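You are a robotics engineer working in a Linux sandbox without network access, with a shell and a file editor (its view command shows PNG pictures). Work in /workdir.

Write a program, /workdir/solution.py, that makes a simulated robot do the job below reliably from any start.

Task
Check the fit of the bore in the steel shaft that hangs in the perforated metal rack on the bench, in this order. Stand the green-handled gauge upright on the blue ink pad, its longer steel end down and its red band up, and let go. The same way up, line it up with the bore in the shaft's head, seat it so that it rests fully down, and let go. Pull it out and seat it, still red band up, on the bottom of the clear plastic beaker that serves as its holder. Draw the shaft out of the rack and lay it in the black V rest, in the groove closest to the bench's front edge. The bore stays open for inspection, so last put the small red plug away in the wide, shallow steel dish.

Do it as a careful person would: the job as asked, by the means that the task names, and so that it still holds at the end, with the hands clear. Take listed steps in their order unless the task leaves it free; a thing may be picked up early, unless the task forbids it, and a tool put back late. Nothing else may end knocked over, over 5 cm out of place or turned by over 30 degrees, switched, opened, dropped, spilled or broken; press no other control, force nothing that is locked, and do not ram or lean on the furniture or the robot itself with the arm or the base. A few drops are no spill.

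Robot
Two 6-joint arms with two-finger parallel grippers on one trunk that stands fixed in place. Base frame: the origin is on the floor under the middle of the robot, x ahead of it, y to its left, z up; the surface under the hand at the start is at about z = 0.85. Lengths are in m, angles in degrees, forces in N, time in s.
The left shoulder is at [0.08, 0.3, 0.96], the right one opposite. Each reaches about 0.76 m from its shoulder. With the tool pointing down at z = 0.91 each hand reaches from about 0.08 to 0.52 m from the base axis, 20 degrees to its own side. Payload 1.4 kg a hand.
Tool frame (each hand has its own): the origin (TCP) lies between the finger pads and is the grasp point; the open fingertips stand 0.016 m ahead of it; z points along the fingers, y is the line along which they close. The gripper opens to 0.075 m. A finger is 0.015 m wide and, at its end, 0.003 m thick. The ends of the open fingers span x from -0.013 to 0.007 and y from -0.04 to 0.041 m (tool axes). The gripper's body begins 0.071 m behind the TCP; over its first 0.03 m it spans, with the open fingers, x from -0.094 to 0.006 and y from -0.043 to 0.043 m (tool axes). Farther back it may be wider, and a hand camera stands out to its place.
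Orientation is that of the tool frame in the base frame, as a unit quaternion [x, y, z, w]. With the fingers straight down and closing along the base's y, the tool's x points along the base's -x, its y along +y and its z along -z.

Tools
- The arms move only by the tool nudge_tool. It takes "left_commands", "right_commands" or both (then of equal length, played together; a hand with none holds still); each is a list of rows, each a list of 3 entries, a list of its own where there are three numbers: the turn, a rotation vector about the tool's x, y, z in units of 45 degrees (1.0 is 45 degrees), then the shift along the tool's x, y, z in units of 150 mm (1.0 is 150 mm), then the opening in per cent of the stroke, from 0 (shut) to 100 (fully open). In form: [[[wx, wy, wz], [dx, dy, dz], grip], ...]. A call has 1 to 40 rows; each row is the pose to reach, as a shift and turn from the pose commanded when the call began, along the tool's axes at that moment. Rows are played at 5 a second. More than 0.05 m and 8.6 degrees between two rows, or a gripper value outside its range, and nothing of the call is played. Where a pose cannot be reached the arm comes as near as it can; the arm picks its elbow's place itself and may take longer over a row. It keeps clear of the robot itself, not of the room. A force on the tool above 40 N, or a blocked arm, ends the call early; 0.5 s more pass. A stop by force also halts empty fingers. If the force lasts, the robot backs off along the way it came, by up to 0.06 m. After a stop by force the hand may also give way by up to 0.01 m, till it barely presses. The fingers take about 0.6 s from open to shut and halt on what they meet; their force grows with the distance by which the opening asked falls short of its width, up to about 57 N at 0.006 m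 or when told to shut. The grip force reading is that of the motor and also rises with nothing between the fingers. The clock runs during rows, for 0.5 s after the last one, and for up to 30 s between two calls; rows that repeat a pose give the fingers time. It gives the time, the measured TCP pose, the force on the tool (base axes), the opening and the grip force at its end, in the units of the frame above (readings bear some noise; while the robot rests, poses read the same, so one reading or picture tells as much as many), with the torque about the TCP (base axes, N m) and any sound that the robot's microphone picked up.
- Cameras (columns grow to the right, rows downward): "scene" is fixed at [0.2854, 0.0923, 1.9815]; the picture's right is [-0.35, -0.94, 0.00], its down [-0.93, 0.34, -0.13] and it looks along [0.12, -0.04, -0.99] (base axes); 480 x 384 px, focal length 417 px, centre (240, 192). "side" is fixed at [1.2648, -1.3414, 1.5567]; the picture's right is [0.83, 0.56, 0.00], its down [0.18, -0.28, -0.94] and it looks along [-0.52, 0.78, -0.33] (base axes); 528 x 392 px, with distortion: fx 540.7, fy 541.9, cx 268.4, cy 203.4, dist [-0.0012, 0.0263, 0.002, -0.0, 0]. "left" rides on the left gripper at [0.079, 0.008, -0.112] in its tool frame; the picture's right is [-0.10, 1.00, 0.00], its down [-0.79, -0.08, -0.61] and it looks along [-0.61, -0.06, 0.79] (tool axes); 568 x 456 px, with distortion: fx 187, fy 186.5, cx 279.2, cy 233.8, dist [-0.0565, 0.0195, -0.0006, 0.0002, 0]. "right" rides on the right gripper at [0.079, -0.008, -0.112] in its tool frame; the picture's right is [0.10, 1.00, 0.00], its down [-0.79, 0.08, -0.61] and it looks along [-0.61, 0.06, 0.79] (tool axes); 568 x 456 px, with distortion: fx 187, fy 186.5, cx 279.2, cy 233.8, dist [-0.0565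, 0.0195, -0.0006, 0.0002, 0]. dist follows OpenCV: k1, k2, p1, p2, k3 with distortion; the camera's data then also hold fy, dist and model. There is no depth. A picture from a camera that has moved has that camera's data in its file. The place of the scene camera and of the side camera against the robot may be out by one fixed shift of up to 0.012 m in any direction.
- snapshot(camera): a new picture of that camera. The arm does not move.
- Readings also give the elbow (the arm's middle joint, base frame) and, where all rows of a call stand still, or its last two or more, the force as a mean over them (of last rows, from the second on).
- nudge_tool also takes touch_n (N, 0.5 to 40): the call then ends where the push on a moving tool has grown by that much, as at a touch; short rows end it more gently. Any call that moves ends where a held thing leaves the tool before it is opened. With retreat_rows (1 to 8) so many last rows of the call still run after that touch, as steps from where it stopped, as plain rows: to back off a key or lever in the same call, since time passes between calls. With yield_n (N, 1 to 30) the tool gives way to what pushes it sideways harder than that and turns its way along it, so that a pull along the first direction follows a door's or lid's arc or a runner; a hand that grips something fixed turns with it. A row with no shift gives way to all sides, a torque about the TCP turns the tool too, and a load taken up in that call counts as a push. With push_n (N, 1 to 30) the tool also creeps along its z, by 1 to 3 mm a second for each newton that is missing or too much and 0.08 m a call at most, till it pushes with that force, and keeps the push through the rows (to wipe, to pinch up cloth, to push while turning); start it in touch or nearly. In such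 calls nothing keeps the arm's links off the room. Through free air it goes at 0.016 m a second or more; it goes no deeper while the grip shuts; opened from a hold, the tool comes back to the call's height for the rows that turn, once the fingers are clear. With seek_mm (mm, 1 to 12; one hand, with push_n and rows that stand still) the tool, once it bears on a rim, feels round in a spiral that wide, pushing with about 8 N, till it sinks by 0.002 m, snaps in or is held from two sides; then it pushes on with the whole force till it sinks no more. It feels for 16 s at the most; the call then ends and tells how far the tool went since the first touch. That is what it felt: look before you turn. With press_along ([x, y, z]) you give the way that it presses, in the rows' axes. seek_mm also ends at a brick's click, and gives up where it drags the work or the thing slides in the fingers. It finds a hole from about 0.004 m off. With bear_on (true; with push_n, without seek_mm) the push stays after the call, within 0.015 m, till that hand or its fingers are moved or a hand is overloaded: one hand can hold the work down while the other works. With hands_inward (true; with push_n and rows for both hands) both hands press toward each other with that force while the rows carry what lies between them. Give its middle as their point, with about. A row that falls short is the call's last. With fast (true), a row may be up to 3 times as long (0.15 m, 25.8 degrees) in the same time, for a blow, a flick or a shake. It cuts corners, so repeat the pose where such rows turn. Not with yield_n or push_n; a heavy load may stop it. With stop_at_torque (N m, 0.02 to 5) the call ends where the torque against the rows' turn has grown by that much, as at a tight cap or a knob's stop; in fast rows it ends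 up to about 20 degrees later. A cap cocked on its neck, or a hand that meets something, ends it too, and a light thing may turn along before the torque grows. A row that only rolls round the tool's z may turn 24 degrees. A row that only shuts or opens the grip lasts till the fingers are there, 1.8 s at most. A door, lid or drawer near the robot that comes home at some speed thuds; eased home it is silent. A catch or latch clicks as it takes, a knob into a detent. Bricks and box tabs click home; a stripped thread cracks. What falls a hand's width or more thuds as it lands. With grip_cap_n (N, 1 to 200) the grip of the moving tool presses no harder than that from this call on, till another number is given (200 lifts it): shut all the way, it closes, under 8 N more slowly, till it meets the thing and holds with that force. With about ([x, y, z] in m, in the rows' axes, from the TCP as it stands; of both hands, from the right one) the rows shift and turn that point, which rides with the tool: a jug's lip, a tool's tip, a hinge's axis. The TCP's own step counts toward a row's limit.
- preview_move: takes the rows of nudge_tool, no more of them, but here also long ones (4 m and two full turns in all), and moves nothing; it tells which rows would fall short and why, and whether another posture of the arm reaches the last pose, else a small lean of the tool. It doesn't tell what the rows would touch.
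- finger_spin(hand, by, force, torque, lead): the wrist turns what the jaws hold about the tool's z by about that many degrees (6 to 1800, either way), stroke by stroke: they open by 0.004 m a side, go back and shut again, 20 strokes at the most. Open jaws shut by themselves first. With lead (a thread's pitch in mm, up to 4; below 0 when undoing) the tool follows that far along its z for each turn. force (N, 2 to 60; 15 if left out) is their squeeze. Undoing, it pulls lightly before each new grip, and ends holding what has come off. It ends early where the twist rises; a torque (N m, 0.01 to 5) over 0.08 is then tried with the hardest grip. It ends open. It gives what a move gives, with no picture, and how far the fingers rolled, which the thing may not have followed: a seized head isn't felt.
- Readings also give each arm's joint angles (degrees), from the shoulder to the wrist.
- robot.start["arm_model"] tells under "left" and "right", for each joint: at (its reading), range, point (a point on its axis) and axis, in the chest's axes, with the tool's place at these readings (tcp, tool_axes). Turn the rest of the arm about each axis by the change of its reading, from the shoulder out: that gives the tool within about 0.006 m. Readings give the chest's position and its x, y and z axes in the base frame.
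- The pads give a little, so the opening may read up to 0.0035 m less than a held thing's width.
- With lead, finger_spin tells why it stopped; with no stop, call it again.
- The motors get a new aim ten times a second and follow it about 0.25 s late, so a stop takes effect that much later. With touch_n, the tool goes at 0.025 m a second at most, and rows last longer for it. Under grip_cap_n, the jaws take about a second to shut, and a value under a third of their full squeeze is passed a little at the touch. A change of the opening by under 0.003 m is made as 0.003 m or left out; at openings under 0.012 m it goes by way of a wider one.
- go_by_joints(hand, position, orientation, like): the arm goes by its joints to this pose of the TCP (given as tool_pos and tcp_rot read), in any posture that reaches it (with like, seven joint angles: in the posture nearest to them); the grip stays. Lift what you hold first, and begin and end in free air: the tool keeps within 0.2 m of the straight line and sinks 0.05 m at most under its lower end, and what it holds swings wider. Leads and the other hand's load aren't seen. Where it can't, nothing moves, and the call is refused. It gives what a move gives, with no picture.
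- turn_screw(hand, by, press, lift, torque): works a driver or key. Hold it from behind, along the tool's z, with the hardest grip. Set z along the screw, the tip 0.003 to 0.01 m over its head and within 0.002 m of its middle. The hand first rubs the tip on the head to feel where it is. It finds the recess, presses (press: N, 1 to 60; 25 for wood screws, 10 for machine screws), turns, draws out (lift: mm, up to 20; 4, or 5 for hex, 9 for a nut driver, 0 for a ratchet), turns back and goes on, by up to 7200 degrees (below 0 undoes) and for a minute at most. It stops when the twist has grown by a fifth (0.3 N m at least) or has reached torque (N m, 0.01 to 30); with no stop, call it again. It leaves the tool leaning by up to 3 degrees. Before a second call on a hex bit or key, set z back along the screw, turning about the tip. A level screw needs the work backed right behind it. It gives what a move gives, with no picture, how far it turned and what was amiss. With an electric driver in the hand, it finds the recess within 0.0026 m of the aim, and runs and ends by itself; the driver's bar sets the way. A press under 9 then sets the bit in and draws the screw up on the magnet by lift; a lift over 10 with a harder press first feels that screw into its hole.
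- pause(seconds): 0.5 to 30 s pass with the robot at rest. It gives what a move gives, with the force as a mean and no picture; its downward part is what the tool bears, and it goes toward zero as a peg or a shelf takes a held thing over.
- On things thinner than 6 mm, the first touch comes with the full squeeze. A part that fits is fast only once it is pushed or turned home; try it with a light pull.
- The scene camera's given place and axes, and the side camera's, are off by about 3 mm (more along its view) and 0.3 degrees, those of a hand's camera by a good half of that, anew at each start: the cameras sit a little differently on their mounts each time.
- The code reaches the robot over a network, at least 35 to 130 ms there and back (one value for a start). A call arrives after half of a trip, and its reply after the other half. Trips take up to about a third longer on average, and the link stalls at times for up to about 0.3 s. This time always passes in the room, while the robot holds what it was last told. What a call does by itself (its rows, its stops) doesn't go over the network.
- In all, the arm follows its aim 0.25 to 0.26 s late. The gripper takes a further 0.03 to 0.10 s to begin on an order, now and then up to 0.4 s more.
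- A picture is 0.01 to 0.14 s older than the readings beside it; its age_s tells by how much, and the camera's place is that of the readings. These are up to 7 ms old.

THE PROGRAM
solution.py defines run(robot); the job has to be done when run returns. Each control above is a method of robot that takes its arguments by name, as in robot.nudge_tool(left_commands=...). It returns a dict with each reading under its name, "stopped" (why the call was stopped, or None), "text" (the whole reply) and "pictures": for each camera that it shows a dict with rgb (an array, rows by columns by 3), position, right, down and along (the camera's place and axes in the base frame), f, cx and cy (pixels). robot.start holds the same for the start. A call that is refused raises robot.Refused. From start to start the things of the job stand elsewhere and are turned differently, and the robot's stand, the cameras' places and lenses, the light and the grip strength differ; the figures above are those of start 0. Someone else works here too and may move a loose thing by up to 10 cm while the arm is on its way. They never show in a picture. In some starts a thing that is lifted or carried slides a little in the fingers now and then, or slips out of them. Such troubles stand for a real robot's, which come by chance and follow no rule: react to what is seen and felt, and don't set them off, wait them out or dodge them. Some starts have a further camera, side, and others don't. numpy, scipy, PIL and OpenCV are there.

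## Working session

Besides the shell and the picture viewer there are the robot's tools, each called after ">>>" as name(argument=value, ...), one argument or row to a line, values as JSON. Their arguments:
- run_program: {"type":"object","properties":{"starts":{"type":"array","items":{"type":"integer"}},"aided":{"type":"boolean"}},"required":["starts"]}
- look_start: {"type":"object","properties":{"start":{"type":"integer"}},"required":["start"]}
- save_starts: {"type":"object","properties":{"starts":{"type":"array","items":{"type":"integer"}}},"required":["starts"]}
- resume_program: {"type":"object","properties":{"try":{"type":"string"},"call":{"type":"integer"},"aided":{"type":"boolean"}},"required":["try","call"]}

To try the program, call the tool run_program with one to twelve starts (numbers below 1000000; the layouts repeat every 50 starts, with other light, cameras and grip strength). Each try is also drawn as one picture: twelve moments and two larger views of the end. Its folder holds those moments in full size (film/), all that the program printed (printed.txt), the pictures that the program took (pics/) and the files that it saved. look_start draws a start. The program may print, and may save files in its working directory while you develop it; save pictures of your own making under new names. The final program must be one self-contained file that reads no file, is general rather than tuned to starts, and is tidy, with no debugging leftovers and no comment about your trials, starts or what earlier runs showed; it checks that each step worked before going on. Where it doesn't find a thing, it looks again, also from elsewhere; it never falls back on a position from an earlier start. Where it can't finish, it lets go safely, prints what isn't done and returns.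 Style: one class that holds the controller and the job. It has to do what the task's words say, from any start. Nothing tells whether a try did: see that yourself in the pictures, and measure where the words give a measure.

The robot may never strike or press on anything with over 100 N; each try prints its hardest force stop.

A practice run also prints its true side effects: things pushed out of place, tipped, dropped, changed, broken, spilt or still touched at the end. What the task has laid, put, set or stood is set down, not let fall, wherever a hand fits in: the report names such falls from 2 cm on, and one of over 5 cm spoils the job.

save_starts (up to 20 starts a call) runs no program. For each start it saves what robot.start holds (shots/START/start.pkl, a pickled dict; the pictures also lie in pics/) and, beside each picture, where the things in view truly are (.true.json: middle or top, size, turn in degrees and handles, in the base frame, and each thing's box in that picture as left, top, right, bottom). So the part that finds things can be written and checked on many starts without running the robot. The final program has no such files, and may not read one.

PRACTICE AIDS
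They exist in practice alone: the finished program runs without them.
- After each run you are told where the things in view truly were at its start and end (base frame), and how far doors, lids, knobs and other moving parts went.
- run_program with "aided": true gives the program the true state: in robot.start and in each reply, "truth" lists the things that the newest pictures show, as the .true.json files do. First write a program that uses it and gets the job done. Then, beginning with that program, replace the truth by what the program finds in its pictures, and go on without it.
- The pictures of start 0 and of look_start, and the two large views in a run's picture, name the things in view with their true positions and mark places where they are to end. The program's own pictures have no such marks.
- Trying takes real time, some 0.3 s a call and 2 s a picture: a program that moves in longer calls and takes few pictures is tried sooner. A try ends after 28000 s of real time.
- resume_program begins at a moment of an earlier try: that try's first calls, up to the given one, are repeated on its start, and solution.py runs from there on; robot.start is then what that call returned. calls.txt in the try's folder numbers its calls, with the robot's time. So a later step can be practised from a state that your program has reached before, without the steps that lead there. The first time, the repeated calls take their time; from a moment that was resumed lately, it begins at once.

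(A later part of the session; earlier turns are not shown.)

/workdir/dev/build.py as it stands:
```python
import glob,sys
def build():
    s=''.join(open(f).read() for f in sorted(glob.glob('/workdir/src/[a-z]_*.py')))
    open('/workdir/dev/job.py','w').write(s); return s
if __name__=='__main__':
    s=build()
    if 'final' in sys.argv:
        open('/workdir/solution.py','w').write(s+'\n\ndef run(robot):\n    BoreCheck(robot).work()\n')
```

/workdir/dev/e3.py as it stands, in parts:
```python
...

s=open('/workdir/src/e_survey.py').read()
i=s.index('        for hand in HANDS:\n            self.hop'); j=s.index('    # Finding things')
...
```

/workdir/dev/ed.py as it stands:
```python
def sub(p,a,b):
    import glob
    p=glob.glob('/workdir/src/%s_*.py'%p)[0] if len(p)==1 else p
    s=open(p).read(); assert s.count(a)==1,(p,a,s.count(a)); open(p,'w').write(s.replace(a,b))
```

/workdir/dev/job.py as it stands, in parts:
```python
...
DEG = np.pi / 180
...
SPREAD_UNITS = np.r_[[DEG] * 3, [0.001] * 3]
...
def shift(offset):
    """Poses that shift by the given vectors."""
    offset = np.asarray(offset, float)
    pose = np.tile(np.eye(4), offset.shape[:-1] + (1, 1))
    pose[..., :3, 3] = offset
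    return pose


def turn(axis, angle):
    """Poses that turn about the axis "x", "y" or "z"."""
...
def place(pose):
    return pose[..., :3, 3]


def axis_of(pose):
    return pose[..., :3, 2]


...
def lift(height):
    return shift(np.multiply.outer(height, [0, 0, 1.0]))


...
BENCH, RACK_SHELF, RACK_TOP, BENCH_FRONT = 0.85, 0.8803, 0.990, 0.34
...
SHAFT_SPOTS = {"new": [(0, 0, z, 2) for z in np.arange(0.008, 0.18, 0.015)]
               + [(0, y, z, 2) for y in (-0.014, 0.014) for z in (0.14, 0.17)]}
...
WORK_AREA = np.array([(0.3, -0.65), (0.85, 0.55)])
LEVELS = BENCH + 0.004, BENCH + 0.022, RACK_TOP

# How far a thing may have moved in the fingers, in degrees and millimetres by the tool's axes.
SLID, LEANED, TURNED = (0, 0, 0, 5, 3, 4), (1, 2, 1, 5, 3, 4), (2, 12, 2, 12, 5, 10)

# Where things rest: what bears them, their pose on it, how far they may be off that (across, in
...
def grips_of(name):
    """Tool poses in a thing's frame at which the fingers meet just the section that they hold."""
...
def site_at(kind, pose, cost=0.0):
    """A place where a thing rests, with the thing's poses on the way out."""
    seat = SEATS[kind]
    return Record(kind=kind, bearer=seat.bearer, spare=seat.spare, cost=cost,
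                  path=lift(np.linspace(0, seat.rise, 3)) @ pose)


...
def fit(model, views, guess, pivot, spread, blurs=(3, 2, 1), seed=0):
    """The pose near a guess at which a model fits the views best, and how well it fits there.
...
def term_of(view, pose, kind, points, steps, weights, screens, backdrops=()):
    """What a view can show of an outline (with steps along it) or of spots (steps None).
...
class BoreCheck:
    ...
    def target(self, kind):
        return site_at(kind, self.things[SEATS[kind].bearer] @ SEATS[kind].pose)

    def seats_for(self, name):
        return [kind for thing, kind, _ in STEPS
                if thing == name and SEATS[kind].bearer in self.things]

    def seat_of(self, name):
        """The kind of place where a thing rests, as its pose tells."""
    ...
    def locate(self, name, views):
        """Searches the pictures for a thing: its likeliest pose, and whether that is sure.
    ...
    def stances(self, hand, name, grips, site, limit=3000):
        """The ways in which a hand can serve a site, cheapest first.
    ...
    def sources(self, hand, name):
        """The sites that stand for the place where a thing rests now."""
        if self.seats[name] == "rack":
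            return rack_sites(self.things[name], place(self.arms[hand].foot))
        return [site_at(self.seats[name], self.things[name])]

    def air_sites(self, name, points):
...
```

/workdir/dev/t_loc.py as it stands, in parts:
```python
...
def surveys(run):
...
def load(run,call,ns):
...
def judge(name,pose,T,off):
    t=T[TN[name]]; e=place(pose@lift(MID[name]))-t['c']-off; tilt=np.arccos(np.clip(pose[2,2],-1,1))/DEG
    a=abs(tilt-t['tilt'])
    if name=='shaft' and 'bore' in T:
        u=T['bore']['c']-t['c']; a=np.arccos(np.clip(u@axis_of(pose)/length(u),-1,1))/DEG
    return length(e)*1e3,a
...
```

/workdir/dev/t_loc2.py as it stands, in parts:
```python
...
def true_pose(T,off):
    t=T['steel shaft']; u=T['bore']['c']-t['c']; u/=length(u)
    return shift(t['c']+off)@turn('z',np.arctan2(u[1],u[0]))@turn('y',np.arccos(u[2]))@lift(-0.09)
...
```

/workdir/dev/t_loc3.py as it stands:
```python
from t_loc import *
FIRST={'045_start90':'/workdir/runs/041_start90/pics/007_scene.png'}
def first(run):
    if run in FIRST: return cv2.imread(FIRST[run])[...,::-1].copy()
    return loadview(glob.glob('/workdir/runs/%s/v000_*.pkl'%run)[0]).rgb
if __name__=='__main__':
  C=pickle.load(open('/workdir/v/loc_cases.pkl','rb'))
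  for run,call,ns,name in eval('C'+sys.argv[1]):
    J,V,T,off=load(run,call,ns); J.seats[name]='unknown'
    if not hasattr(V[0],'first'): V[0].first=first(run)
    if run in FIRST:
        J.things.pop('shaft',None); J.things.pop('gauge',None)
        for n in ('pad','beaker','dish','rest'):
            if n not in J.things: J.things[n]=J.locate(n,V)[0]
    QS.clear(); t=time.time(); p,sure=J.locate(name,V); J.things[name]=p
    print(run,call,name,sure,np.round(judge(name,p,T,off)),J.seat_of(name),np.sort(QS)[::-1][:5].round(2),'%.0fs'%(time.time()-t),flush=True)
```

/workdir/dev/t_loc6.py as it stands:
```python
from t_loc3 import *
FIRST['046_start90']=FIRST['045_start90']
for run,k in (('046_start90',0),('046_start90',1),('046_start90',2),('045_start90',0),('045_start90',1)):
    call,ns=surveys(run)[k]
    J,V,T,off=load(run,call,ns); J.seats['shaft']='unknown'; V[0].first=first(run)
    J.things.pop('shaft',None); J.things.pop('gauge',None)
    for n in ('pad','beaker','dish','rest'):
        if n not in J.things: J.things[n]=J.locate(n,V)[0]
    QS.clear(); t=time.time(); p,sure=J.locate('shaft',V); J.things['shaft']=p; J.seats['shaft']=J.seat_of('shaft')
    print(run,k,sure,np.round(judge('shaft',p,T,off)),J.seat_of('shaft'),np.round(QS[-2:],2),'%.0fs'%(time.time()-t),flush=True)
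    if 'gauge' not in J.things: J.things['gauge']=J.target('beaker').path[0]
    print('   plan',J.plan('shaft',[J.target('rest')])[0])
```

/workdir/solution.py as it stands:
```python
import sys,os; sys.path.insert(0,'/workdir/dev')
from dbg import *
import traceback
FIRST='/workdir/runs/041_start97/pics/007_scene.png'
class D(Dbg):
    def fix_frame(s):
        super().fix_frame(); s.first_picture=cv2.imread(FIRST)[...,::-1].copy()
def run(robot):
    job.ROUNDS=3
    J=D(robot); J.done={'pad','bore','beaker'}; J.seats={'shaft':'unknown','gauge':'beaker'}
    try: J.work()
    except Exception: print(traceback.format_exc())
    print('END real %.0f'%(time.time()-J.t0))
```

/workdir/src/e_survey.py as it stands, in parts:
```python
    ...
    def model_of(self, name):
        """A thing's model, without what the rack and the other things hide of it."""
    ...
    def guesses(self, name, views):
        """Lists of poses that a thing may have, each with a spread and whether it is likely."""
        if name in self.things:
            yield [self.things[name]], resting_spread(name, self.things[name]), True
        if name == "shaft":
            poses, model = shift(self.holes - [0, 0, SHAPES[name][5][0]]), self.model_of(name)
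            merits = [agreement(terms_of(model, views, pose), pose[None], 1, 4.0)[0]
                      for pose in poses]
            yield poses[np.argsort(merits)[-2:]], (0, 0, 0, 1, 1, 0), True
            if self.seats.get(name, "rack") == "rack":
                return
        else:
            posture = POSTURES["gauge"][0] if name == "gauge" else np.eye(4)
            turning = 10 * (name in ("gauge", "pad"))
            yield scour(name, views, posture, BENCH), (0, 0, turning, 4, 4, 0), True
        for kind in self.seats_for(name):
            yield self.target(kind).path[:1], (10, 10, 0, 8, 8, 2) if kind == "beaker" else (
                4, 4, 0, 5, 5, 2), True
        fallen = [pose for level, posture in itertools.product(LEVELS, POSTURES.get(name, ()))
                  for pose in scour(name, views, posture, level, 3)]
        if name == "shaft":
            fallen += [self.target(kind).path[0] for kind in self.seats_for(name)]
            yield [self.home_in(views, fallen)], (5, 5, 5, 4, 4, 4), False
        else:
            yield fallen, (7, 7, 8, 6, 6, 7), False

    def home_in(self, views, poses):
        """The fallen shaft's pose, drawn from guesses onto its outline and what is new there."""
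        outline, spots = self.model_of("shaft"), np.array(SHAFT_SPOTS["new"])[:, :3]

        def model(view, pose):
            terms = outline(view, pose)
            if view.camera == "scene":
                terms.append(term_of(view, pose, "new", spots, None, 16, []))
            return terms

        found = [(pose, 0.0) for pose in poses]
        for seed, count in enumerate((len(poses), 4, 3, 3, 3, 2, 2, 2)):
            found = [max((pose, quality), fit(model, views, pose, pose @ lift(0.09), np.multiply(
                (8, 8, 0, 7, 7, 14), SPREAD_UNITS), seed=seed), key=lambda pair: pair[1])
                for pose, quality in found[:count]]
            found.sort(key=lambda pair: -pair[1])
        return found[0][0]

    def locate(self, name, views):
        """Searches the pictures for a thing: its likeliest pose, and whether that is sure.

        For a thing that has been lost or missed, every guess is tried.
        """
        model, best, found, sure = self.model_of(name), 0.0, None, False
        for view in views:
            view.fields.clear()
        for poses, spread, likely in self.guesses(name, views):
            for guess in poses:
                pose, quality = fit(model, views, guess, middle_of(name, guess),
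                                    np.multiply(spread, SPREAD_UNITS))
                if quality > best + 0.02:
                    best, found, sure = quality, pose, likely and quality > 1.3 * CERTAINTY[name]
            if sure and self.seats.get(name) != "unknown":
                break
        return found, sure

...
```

```bash
cd /workdir/dev; export OMP_NUM_THREADS=1; cat > e1.py <<'E'
from ed import sub
sub('e','''        for kind in self.seats_for(name):
            yield self.target(kind).path[:1], (10, 10, 0, 8, 8, 2) if kind == "beaker" else (
                4, 4, 0, 5, 5, 2), True
''','''        for kind in self.seats_for(name):
            seat = self.target(kind).path[:1]
            yield seat, (4, 4, 0, 5, 5, 2), True
            if kind == "beaker":
                yield seat @ turn("z", np.arange(8) * 45 * DEG) @ LEANING, (5, 5, 0, 5, 5, 2), True
''')
sub('b','''BORE_MOUTH = ''','''LEANING = shift([-0.009, 0, 0.005]) @ turn("y", 20 * DEG)
BORE_MOUTH = ''')
sub('b','''# How things can rest on a level surface, about the point under their middle.''','''# How things can rest on a level surface, about the point under their middle, and how the gauge
# can lean in the beaker.''')
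E
python e1.py; python build.py; cat > t_loc7.py <<'E'
from t_loc3 import *
FIRST['046_start90']=FIRST['047_start90']=FIRST['045_start90']
for run,k in (('047_start90',0),('047_start90',1),('046_start90',0),('045_start90',0),('045_start90',1)):
    call,ns=surveys(run)[k]
    J,V,T,off=load(run,call,ns); J.seats['gauge']='beaker'; V[0].first=first(run)
    J.things.pop('shaft',None); J.things.pop('gauge',None)
    for n in ('pad','beaker','dish','rest'):
        if n not in J.things: J.things[n]=J.locate(n,V)[0]
    QS.clear(); t=time.time(); p,sure=J.locate('gauge',V); J.things['gauge']=p
    print(run,k,sure,np.round(judge('gauge',p,T,off)),J.seat_of('gauge'),np.sort(QS)[::-1][:5].round(2),'%.0fs'%(time.time()-t),flush=True)
E
python t_loc7.py
```

```text
047_start90 0 True [2. 1.] beaker [0.44 0.22 0.21 0.11 0.11] 6s
047_start90 1 True [2. 0.] beaker [0.45 0.45 0.3  0.21 0.17] 6s
046_start90 0 True [2. 1.] beaker [0.42 0.24 0.24 0.12 0.11] 6s
045_start90 0 True [2. 1.] beaker [0.43 0.23 0.22 0.1  0.09] 6s
045_start90 1 True [2. 1.] beaker [0.47 0.45 0.18 0.12 0.12] 7s
```

>>> resume_program(
  try="041_start97",
  call=245,
  aided=true,
)

```text
start 97: the program ran to its end; ended at 633 s after 61 calls; force stops 0; side effects: none; picture: runs/048_start97/film.png
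truly, at the start (base frame, m): green plug gauge middle [0.547, -0.02, 0.863], turned -90.0 degrees; ink pad top [0.448, -0.391, 0.864], turned -69.0 degrees; shaft bore at A4 top [0.75, 0.032, 0.999], turned -90.0 degrees; beaker top [0.489, -0.116, 0.854], turned -68.0 degrees; steel shaft middle [0.75, 0.032, 0.948], turned -16.0 degrees; black V rest front groove top [0.71, -0.3, 0.868], turned -90.0 degrees; red bore plug middle [0.68, -0.071, 0.867], turned 166.0 degrees; steel parts dish middle [0.591, 0.338, 0.871], turned 26.0 degrees; ink pad middle [0.482, -0.378, 0.858], turned -69.0 degrees; plastic beaker middle [0.489, -0.116, 0.893], turned -68.0 degrees; right bench drawer middle [0.583, -0.429, 0.74], slid to 0.0 (shut 0.0, open 0.34); left bench drawer middle [0.583, 0.47, 0.74], slid to 0.0 (shut 0.0, open 0.34); leak tester start button middle [0.71, 0.528, 0.886], slid to -0.0 (shut 0.0, open 0.004); leak tester power switch middle [0.707, 0.577, 0.879], turned to 0.0 degrees (shut 0.0, open 90.0)
truly, at the end (base frame, m): green plug gauge middle [0.489, -0.118, 0.922], turned -174.0 degrees; ink pad top [0.448, -0.391, 0.864], turned -69.0 degrees; shaft bore at A4 top [0.768, -0.326, 0.888], turned -179.0 degrees; beaker top [0.489, -0.116, 0.854], turned -68.0 degrees; steel shaft middle [0.767, -0.275, 0.888], turned -179.0 degrees; black V rest front groove top [0.71, -0.3, 0.868], turned -90.0 degrees; red bore plug middle [0.68, -0.071, 0.867], turned 166.0 degrees; steel parts dish middle [0.591, 0.338, 0.871], turned 26.0 degrees; ink pad middle [0.482, -0.378, 0.858], turned -69.0 degrees
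truly, parts that move: right bench drawer slides from 0 (shut) to 340 (open) mm: 0 at the start, 0 to 0 on the way, 0 at the end; left bench drawer slides from 0 (shut) to 340 (open) mm: 0 at the start, 0 to 0 on the way, 0 at the end; leak tester start button slides from 0 (shut) to 4 (open) mm: -0 at the start, -0 to -0 on the way, -0 at the end; leak tester power switch turns from 0 (shut) to 90 (open) degrees: 0 at the start, 0 to 0 on the way, 0 at the end; clamp wedge bolt slides from 0 (shut) to 72 (open) mm: 0 at the start, 0 to 0 on the way, 0 at the end
```

```bash
cd /workdir/dev; grep -v "^   #\|^   sight" ../runs/048_start97/log.txt | cut -c1-170 | grep -v "locate pad\|locate dish\|locate plug\|locate beaker"| head -50
```

```text
Setback: the left arm can't reach.
  > recover
  > survey
 locate rest False [ 706. -176.  850.] err [  21.9 -241.     0. ] tilt 0.0 true None bench q [0.37 0.34 0.3  0.29] n 4 2s
 locate shaft False [ 762. -191.  890.] err [  16.9 -370.3   -6.4] tilt 95.4 true 90 bench q [0.48 0.48 0.48 0.48] n 31 25s
 locate gauge True [ 482. -111.  852.] err [  19.  -358.2   -1.2] tilt 0.0 true 0 beaker q [0.47 0.1  0.08 0.08] n 6 4s
  > look_closer rest
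 track rest [9] True q 0.52 moved [ 0.8  4.3 -0. ] [0. 0.] err [  22.7 -236.7    0. ] tilt 0.0 true None
  > look_closer shaft
 track shaft [10] True q 0.30 moved [-9.5 -6.3  0. ] [ 5.11 -0.05] err [  15.4 -376.6   -6.4] tilt 95.4 true 90
  > bring shaft rest
  > make_room
PLAN shaft rest cinf None 1.0s
Setback: no grip serves to move the shaft.
  > recover
  > survey
 locate rest True [ 703. -294.  850.] err [  18.3 -358.4    0. ] tilt 0.0 true None bench q [0.43 0.38 0.38 0.28] n 5 2s
 locate shaft False [ 758. -190.  890.] err [  15.1 -369.    -6.5] tilt 95.4 true 90 bench q [0.53 0.53 0.53 0.53] n 34 26s
 locate gauge True [ 483. -110.  852.] err [  19.8 -357.    -1.2] tilt 0.0 true 0 beaker q [0.42] n 1 0s
  > look_closer shaft
 track shaft [17] True q 0.30 moved [-5.  -7.4 -0. ] [ 1.89 -0.02] err [  13.2 -376.4   -6.5] tilt 95.4 true 90
  > bring shaft rest
PLAN shaft rest cinf None 0.8s
PLAN shaft bench cinf None 8.1s
PLAN shaft bench cinf None 8.1s
Setback: no grip serves to move the shaft.
  > recover
Not done: lay the shaft in the V rest's front groove.
Not done: put the plug in the dish.
END real 361
```

```bash
cd /workdir/dev; export OMP_NUM_THREADS=1; ls ../runs/048_start97/s*; cat > t_far.py <<'E'
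from t_loc import *
run='048_start97'
call,ns=surveys(run)[1]; J,V,T,off=load(run,call,ns)
d,what,args=pickle.load(open(sorted(glob.glob('/workdir/runs/%s/s*_bring.pkl'%run))[-1],'rb')); vars(J).update(d)
P=J.things['shaft']; print(mm(place(P@lift(.09))),axis_of(P),mm(place(J.things['rest'])))
g=grips_of('shaft')
for spare in (0.034,0.024,0.016):
    st=site_at('bench',P); st.spare=spare
    s=J.stances('right','shaft',g,st); print(spare,len(s.cost),s.cost[:3], [ (g.height[n],g.lean[n]/DEG,g.cost[n]) for n in s.number[:3]])
s=J.stances('right','shaft',g,J.target('rest')); print(len(s.cost),s.cost[:3],[ (g.height[n],g.lean[n]/DEG,g.cost[n]) for n in s.number[:3]])
from t_loc2 import true_pose
P=true_pose(T,off); print(mm(place(P@lift(.09))),axis_of(P))
for spare in (0.034,0.024,0.016):
    st=site_at('bench',P); st.spare=spare
    s=J.stances('right','shaft',g,st); print(spare,len(s.cost),s.cost[:3], [ (g.height[n],g.lean[n]/DEG,g.cost[n]) for n in s.number[:3]])
E
python t_far.py
```

```text
../runs/048_start97/s000_recover.pkl
../runs/048_start97/s035_bring.pkl
../runs/048_start97/s035_recover.pkl
../runs/048_start97/s059_bring.pkl
../runs/048_start97/s059_recover.pkl
../runs/048_start97/solution.py
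[ 754.7 -286.6  881.5] [ 0.0186 -0.9954 -0.0935] [ 702.8 -293.6  850. ]
0.034 0 [] []
0.024 0 [] []
0.016 3 [101.5736 264.7736 439.3106] [(np.float64(0.096), np.float64(-10.0), np.float64(15.4)), (np.float64(0.096), np.float64(160.0), np.float64(15.4)), (np.float64(0.103), np.float64(-10.0), np.float64(15.2))]
547 [2.698  2.6995 2.7129] [(np.float64(0.103), np.float64(170.0), np.float64(15.2)), (np.float64(0.103), np.float64(180.0), np.float64(15.2)), (np.float64(0.096), np.float64(170.0), np.float64(15.4))]
[ 759.5 -268.2  888. ] [ 0.0196 -0.9998  0.    ]
0.034 5 [ 34.0242  92.2625 244.6101] [(np.float64(0.096), np.float64(0.0), np.float64(15.4)), (np.float64(0.103), np.float64(160.0), np.float64(15.2)), (np.float64(0.096), np.float64(0.0), np.float64(3.7))]
0.024 22 [6.9139 8.9708 9.9383] [(np.float64(0.096), np.float64(140.0), np.float64(15.4)), (np.float64(0.096), np.float64(0.0), np.float64(15.4)), (np.float64(0.103), np.float64(-10.0), np.float64(15.2))]
0.016 39 [6.8112 6.879  6.8937] [(np.float64(0.096), np.float64(0.0), np.float64(15.4)), (np.float64(0.096), np.float64(140.0), np.float64(3.7)), (np.float64(0.096), np.float64(140.0), np.float64(15.4))]
```

```bash
cd /workdir/dev; export OMP_NUM_THREADS=1; cat > e1.py <<'E'
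from ed import sub
s=open('/workdir/src/e_survey.py').read()
a=s.index('    def home_in'); b=s.index('    def locate')
s=s[:a]+'''    def home_in(self, views, poses):
        """The fallen shaft's pose, drawn from guesses onto what is new, then onto its outline."""
        outline, spots = self.model_of("shaft"), np.array(SHAFT_SPOTS["new"])[:, :3]

        def model(view, pose):
            terms = outline(view, pose)
            if view.camera == "scene":
                terms.append(term_of(view, pose, "new", spots, None, weight, []))
            return terms

        spread = np.multiply((8, 8, 0, 7, 7, 14), SPREAD_UNITS)
        for seed, (count, weight) in enumerate(HOMING_ROUNDS):
            found = [fit(model, views, pose, pose @ lift(0.09), spread, seed=seed)
                     for pose in poses]
            poses = [pose for pose, _ in sorted(found, key=lambda pair: -pair[1])[:count]]
        return poses[0]

'''+s[b:]
open('/workdir/src/e_survey.py','w').write(s)
sub('b','''LEVELS = BENCH + 0.004, BENCH + 0.022, RACK_TOP
''','''LEVELS = BENCH + 0.004, BENCH + 0.022, RACK_TOP

# Rounds of the search for a fallen shaft: how many poses go on, and what changed spots count.
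HOMING_ROUNDS = (4, 16), (4, 16), (3, 16), (3, 12), (2, 8), (2, 4), (2, 4), (1, 4)
''')
sub('f','''        return [site_at(self.seats[name], self.things[name])]
''','''        site = site_at(self.seats[name], self.things[name])
        return [site, Record(**{**vars(site), "spare": 0.018, "cost": 3.0})]
''')
sub('e','(5, 5, 5, 4, 4, 4), False','(2, 2, 2, 2, 2, 2), False')
E
python e1.py; python build.py; sed -i "s/^for run,k in (/FIRST['048_start97']='\/workdir\/runs\/041_start97\/pics\/007_scene.png'\nfor run,k in (('048_start97',0),('048_start97',1),/" t_loc6.py; python t_loc6.py
```

```text
048_start97 0 False [11.  3.] bench [0.31 0.25] 28s
   plan inf
048_start97 1 False [12.  7.] bench [0.36 0.25] 24s
   plan inf
046_start90 0 False [12.  8.] bench [0.25 0.2 ] 25s
   plan 5.204475365218164
046_start90 1 False [8. 6.] bench [0.29 0.23] 28s
   plan 5.312728469428889
046_start90 2 False [1. 1.] bench [0.24 0.31] 26s
   plan 6.26313304614885
045_start90 0 False [3. 1.] bench [0.32 0.31] 24s
   plan 6.272640424906957
045_start90 1 False [2. 1.] bench [0.3  0.28] 30s
   plan 6.259638507525061
```

```bash
cd /workdir/dev; export OMP_NUM_THREADS=1; cat > e1.py <<'E'
from ed import sub
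sub('f','''        return [site, Record(**{**vars(site), "spare": 0.018, "cost": 3.0})]
''','''        return [site] + [Record(**{**vars(site), "spare": 0.018, "cost": 3.0})] * (name == "shaft")
''')
E
python e1.py; python build.py final; awk 'length>100{print FILENAME": "FNR}' ../solution.py; python -m pyflakes ../solution.py 2>&1 | head; wc -l ../solution.py; cp ../solution.py final_049.py; rm -rf ../src_049; cp -r ../src ../src_049; sed -n 1,30p ../solution.py; tail -8 ../solution.py
```

```text
python3.13: No module named pyflakes
1913 ../solution.py
"""Plug-gauge check of a shaft's bore with a two-armed robot.

The rack's grid of holes serves as the measuring frame: the fixed camera and both arms are
calibrated on it, things are found by fitting their outlines to the pictures, and grips and
paths are chosen by testing reach and clearance.  Poses are 4 x 4 matrices in metres; a
thing's frame has its origin in the middle of its foot and z along its axis.
"""
import heapq
import itertools
from types import SimpleNamespace as Record

import cv2
import numpy as np
from scipy.optimize import least_squares
from scipy.spatial.transform import Rotation

DEG = np.pi / 180
HANDS = {"left": 1, "right": -1}
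OTHER = {"left": "right", "right": "left"}

# The arm: link offsets, joint ranges, and how far each joint trails its command.
SHOULDER, UPPER_ARM, FOREARM, WRIST = 0.02, 0.264, (-0.06, 0.0, 0.245), 0.074
TOOL = (0.044, 0.0, 0.1663)
ELBOW_STRAIGHT = np.arctan2(-FOREARM[0], FOREARM[2])
JOINT_LOW = np.array([-110, -70, 22, -88, -88, -118]) * DEG
JOINT_HIGH = np.array([110, 118, 165, 88, 88, 118]) * DEG
JOINT_DRAG = np.array([0.2, 0.55, 0.35, 0.35, 0.2, 0.2]) * DEG
JOINT_STIFFNESS = np.array([80.0, 80.0, 80.0, 10.0, 10.0, 10.0])
LOAD_DRAG = np.array([0.0, 0.15, 0.18, 0.07, 0.07, 0.07])
STRAIN_LIMIT = 0.068
        for _, _, words in self.steps_left():
            print(f"Not done: {words}.")
        for name in self.unseen & set(HOLDS):
            print(f"Not seen at the end: the {name}.")


def run(robot):
    BoreCheck(robot).work()
```

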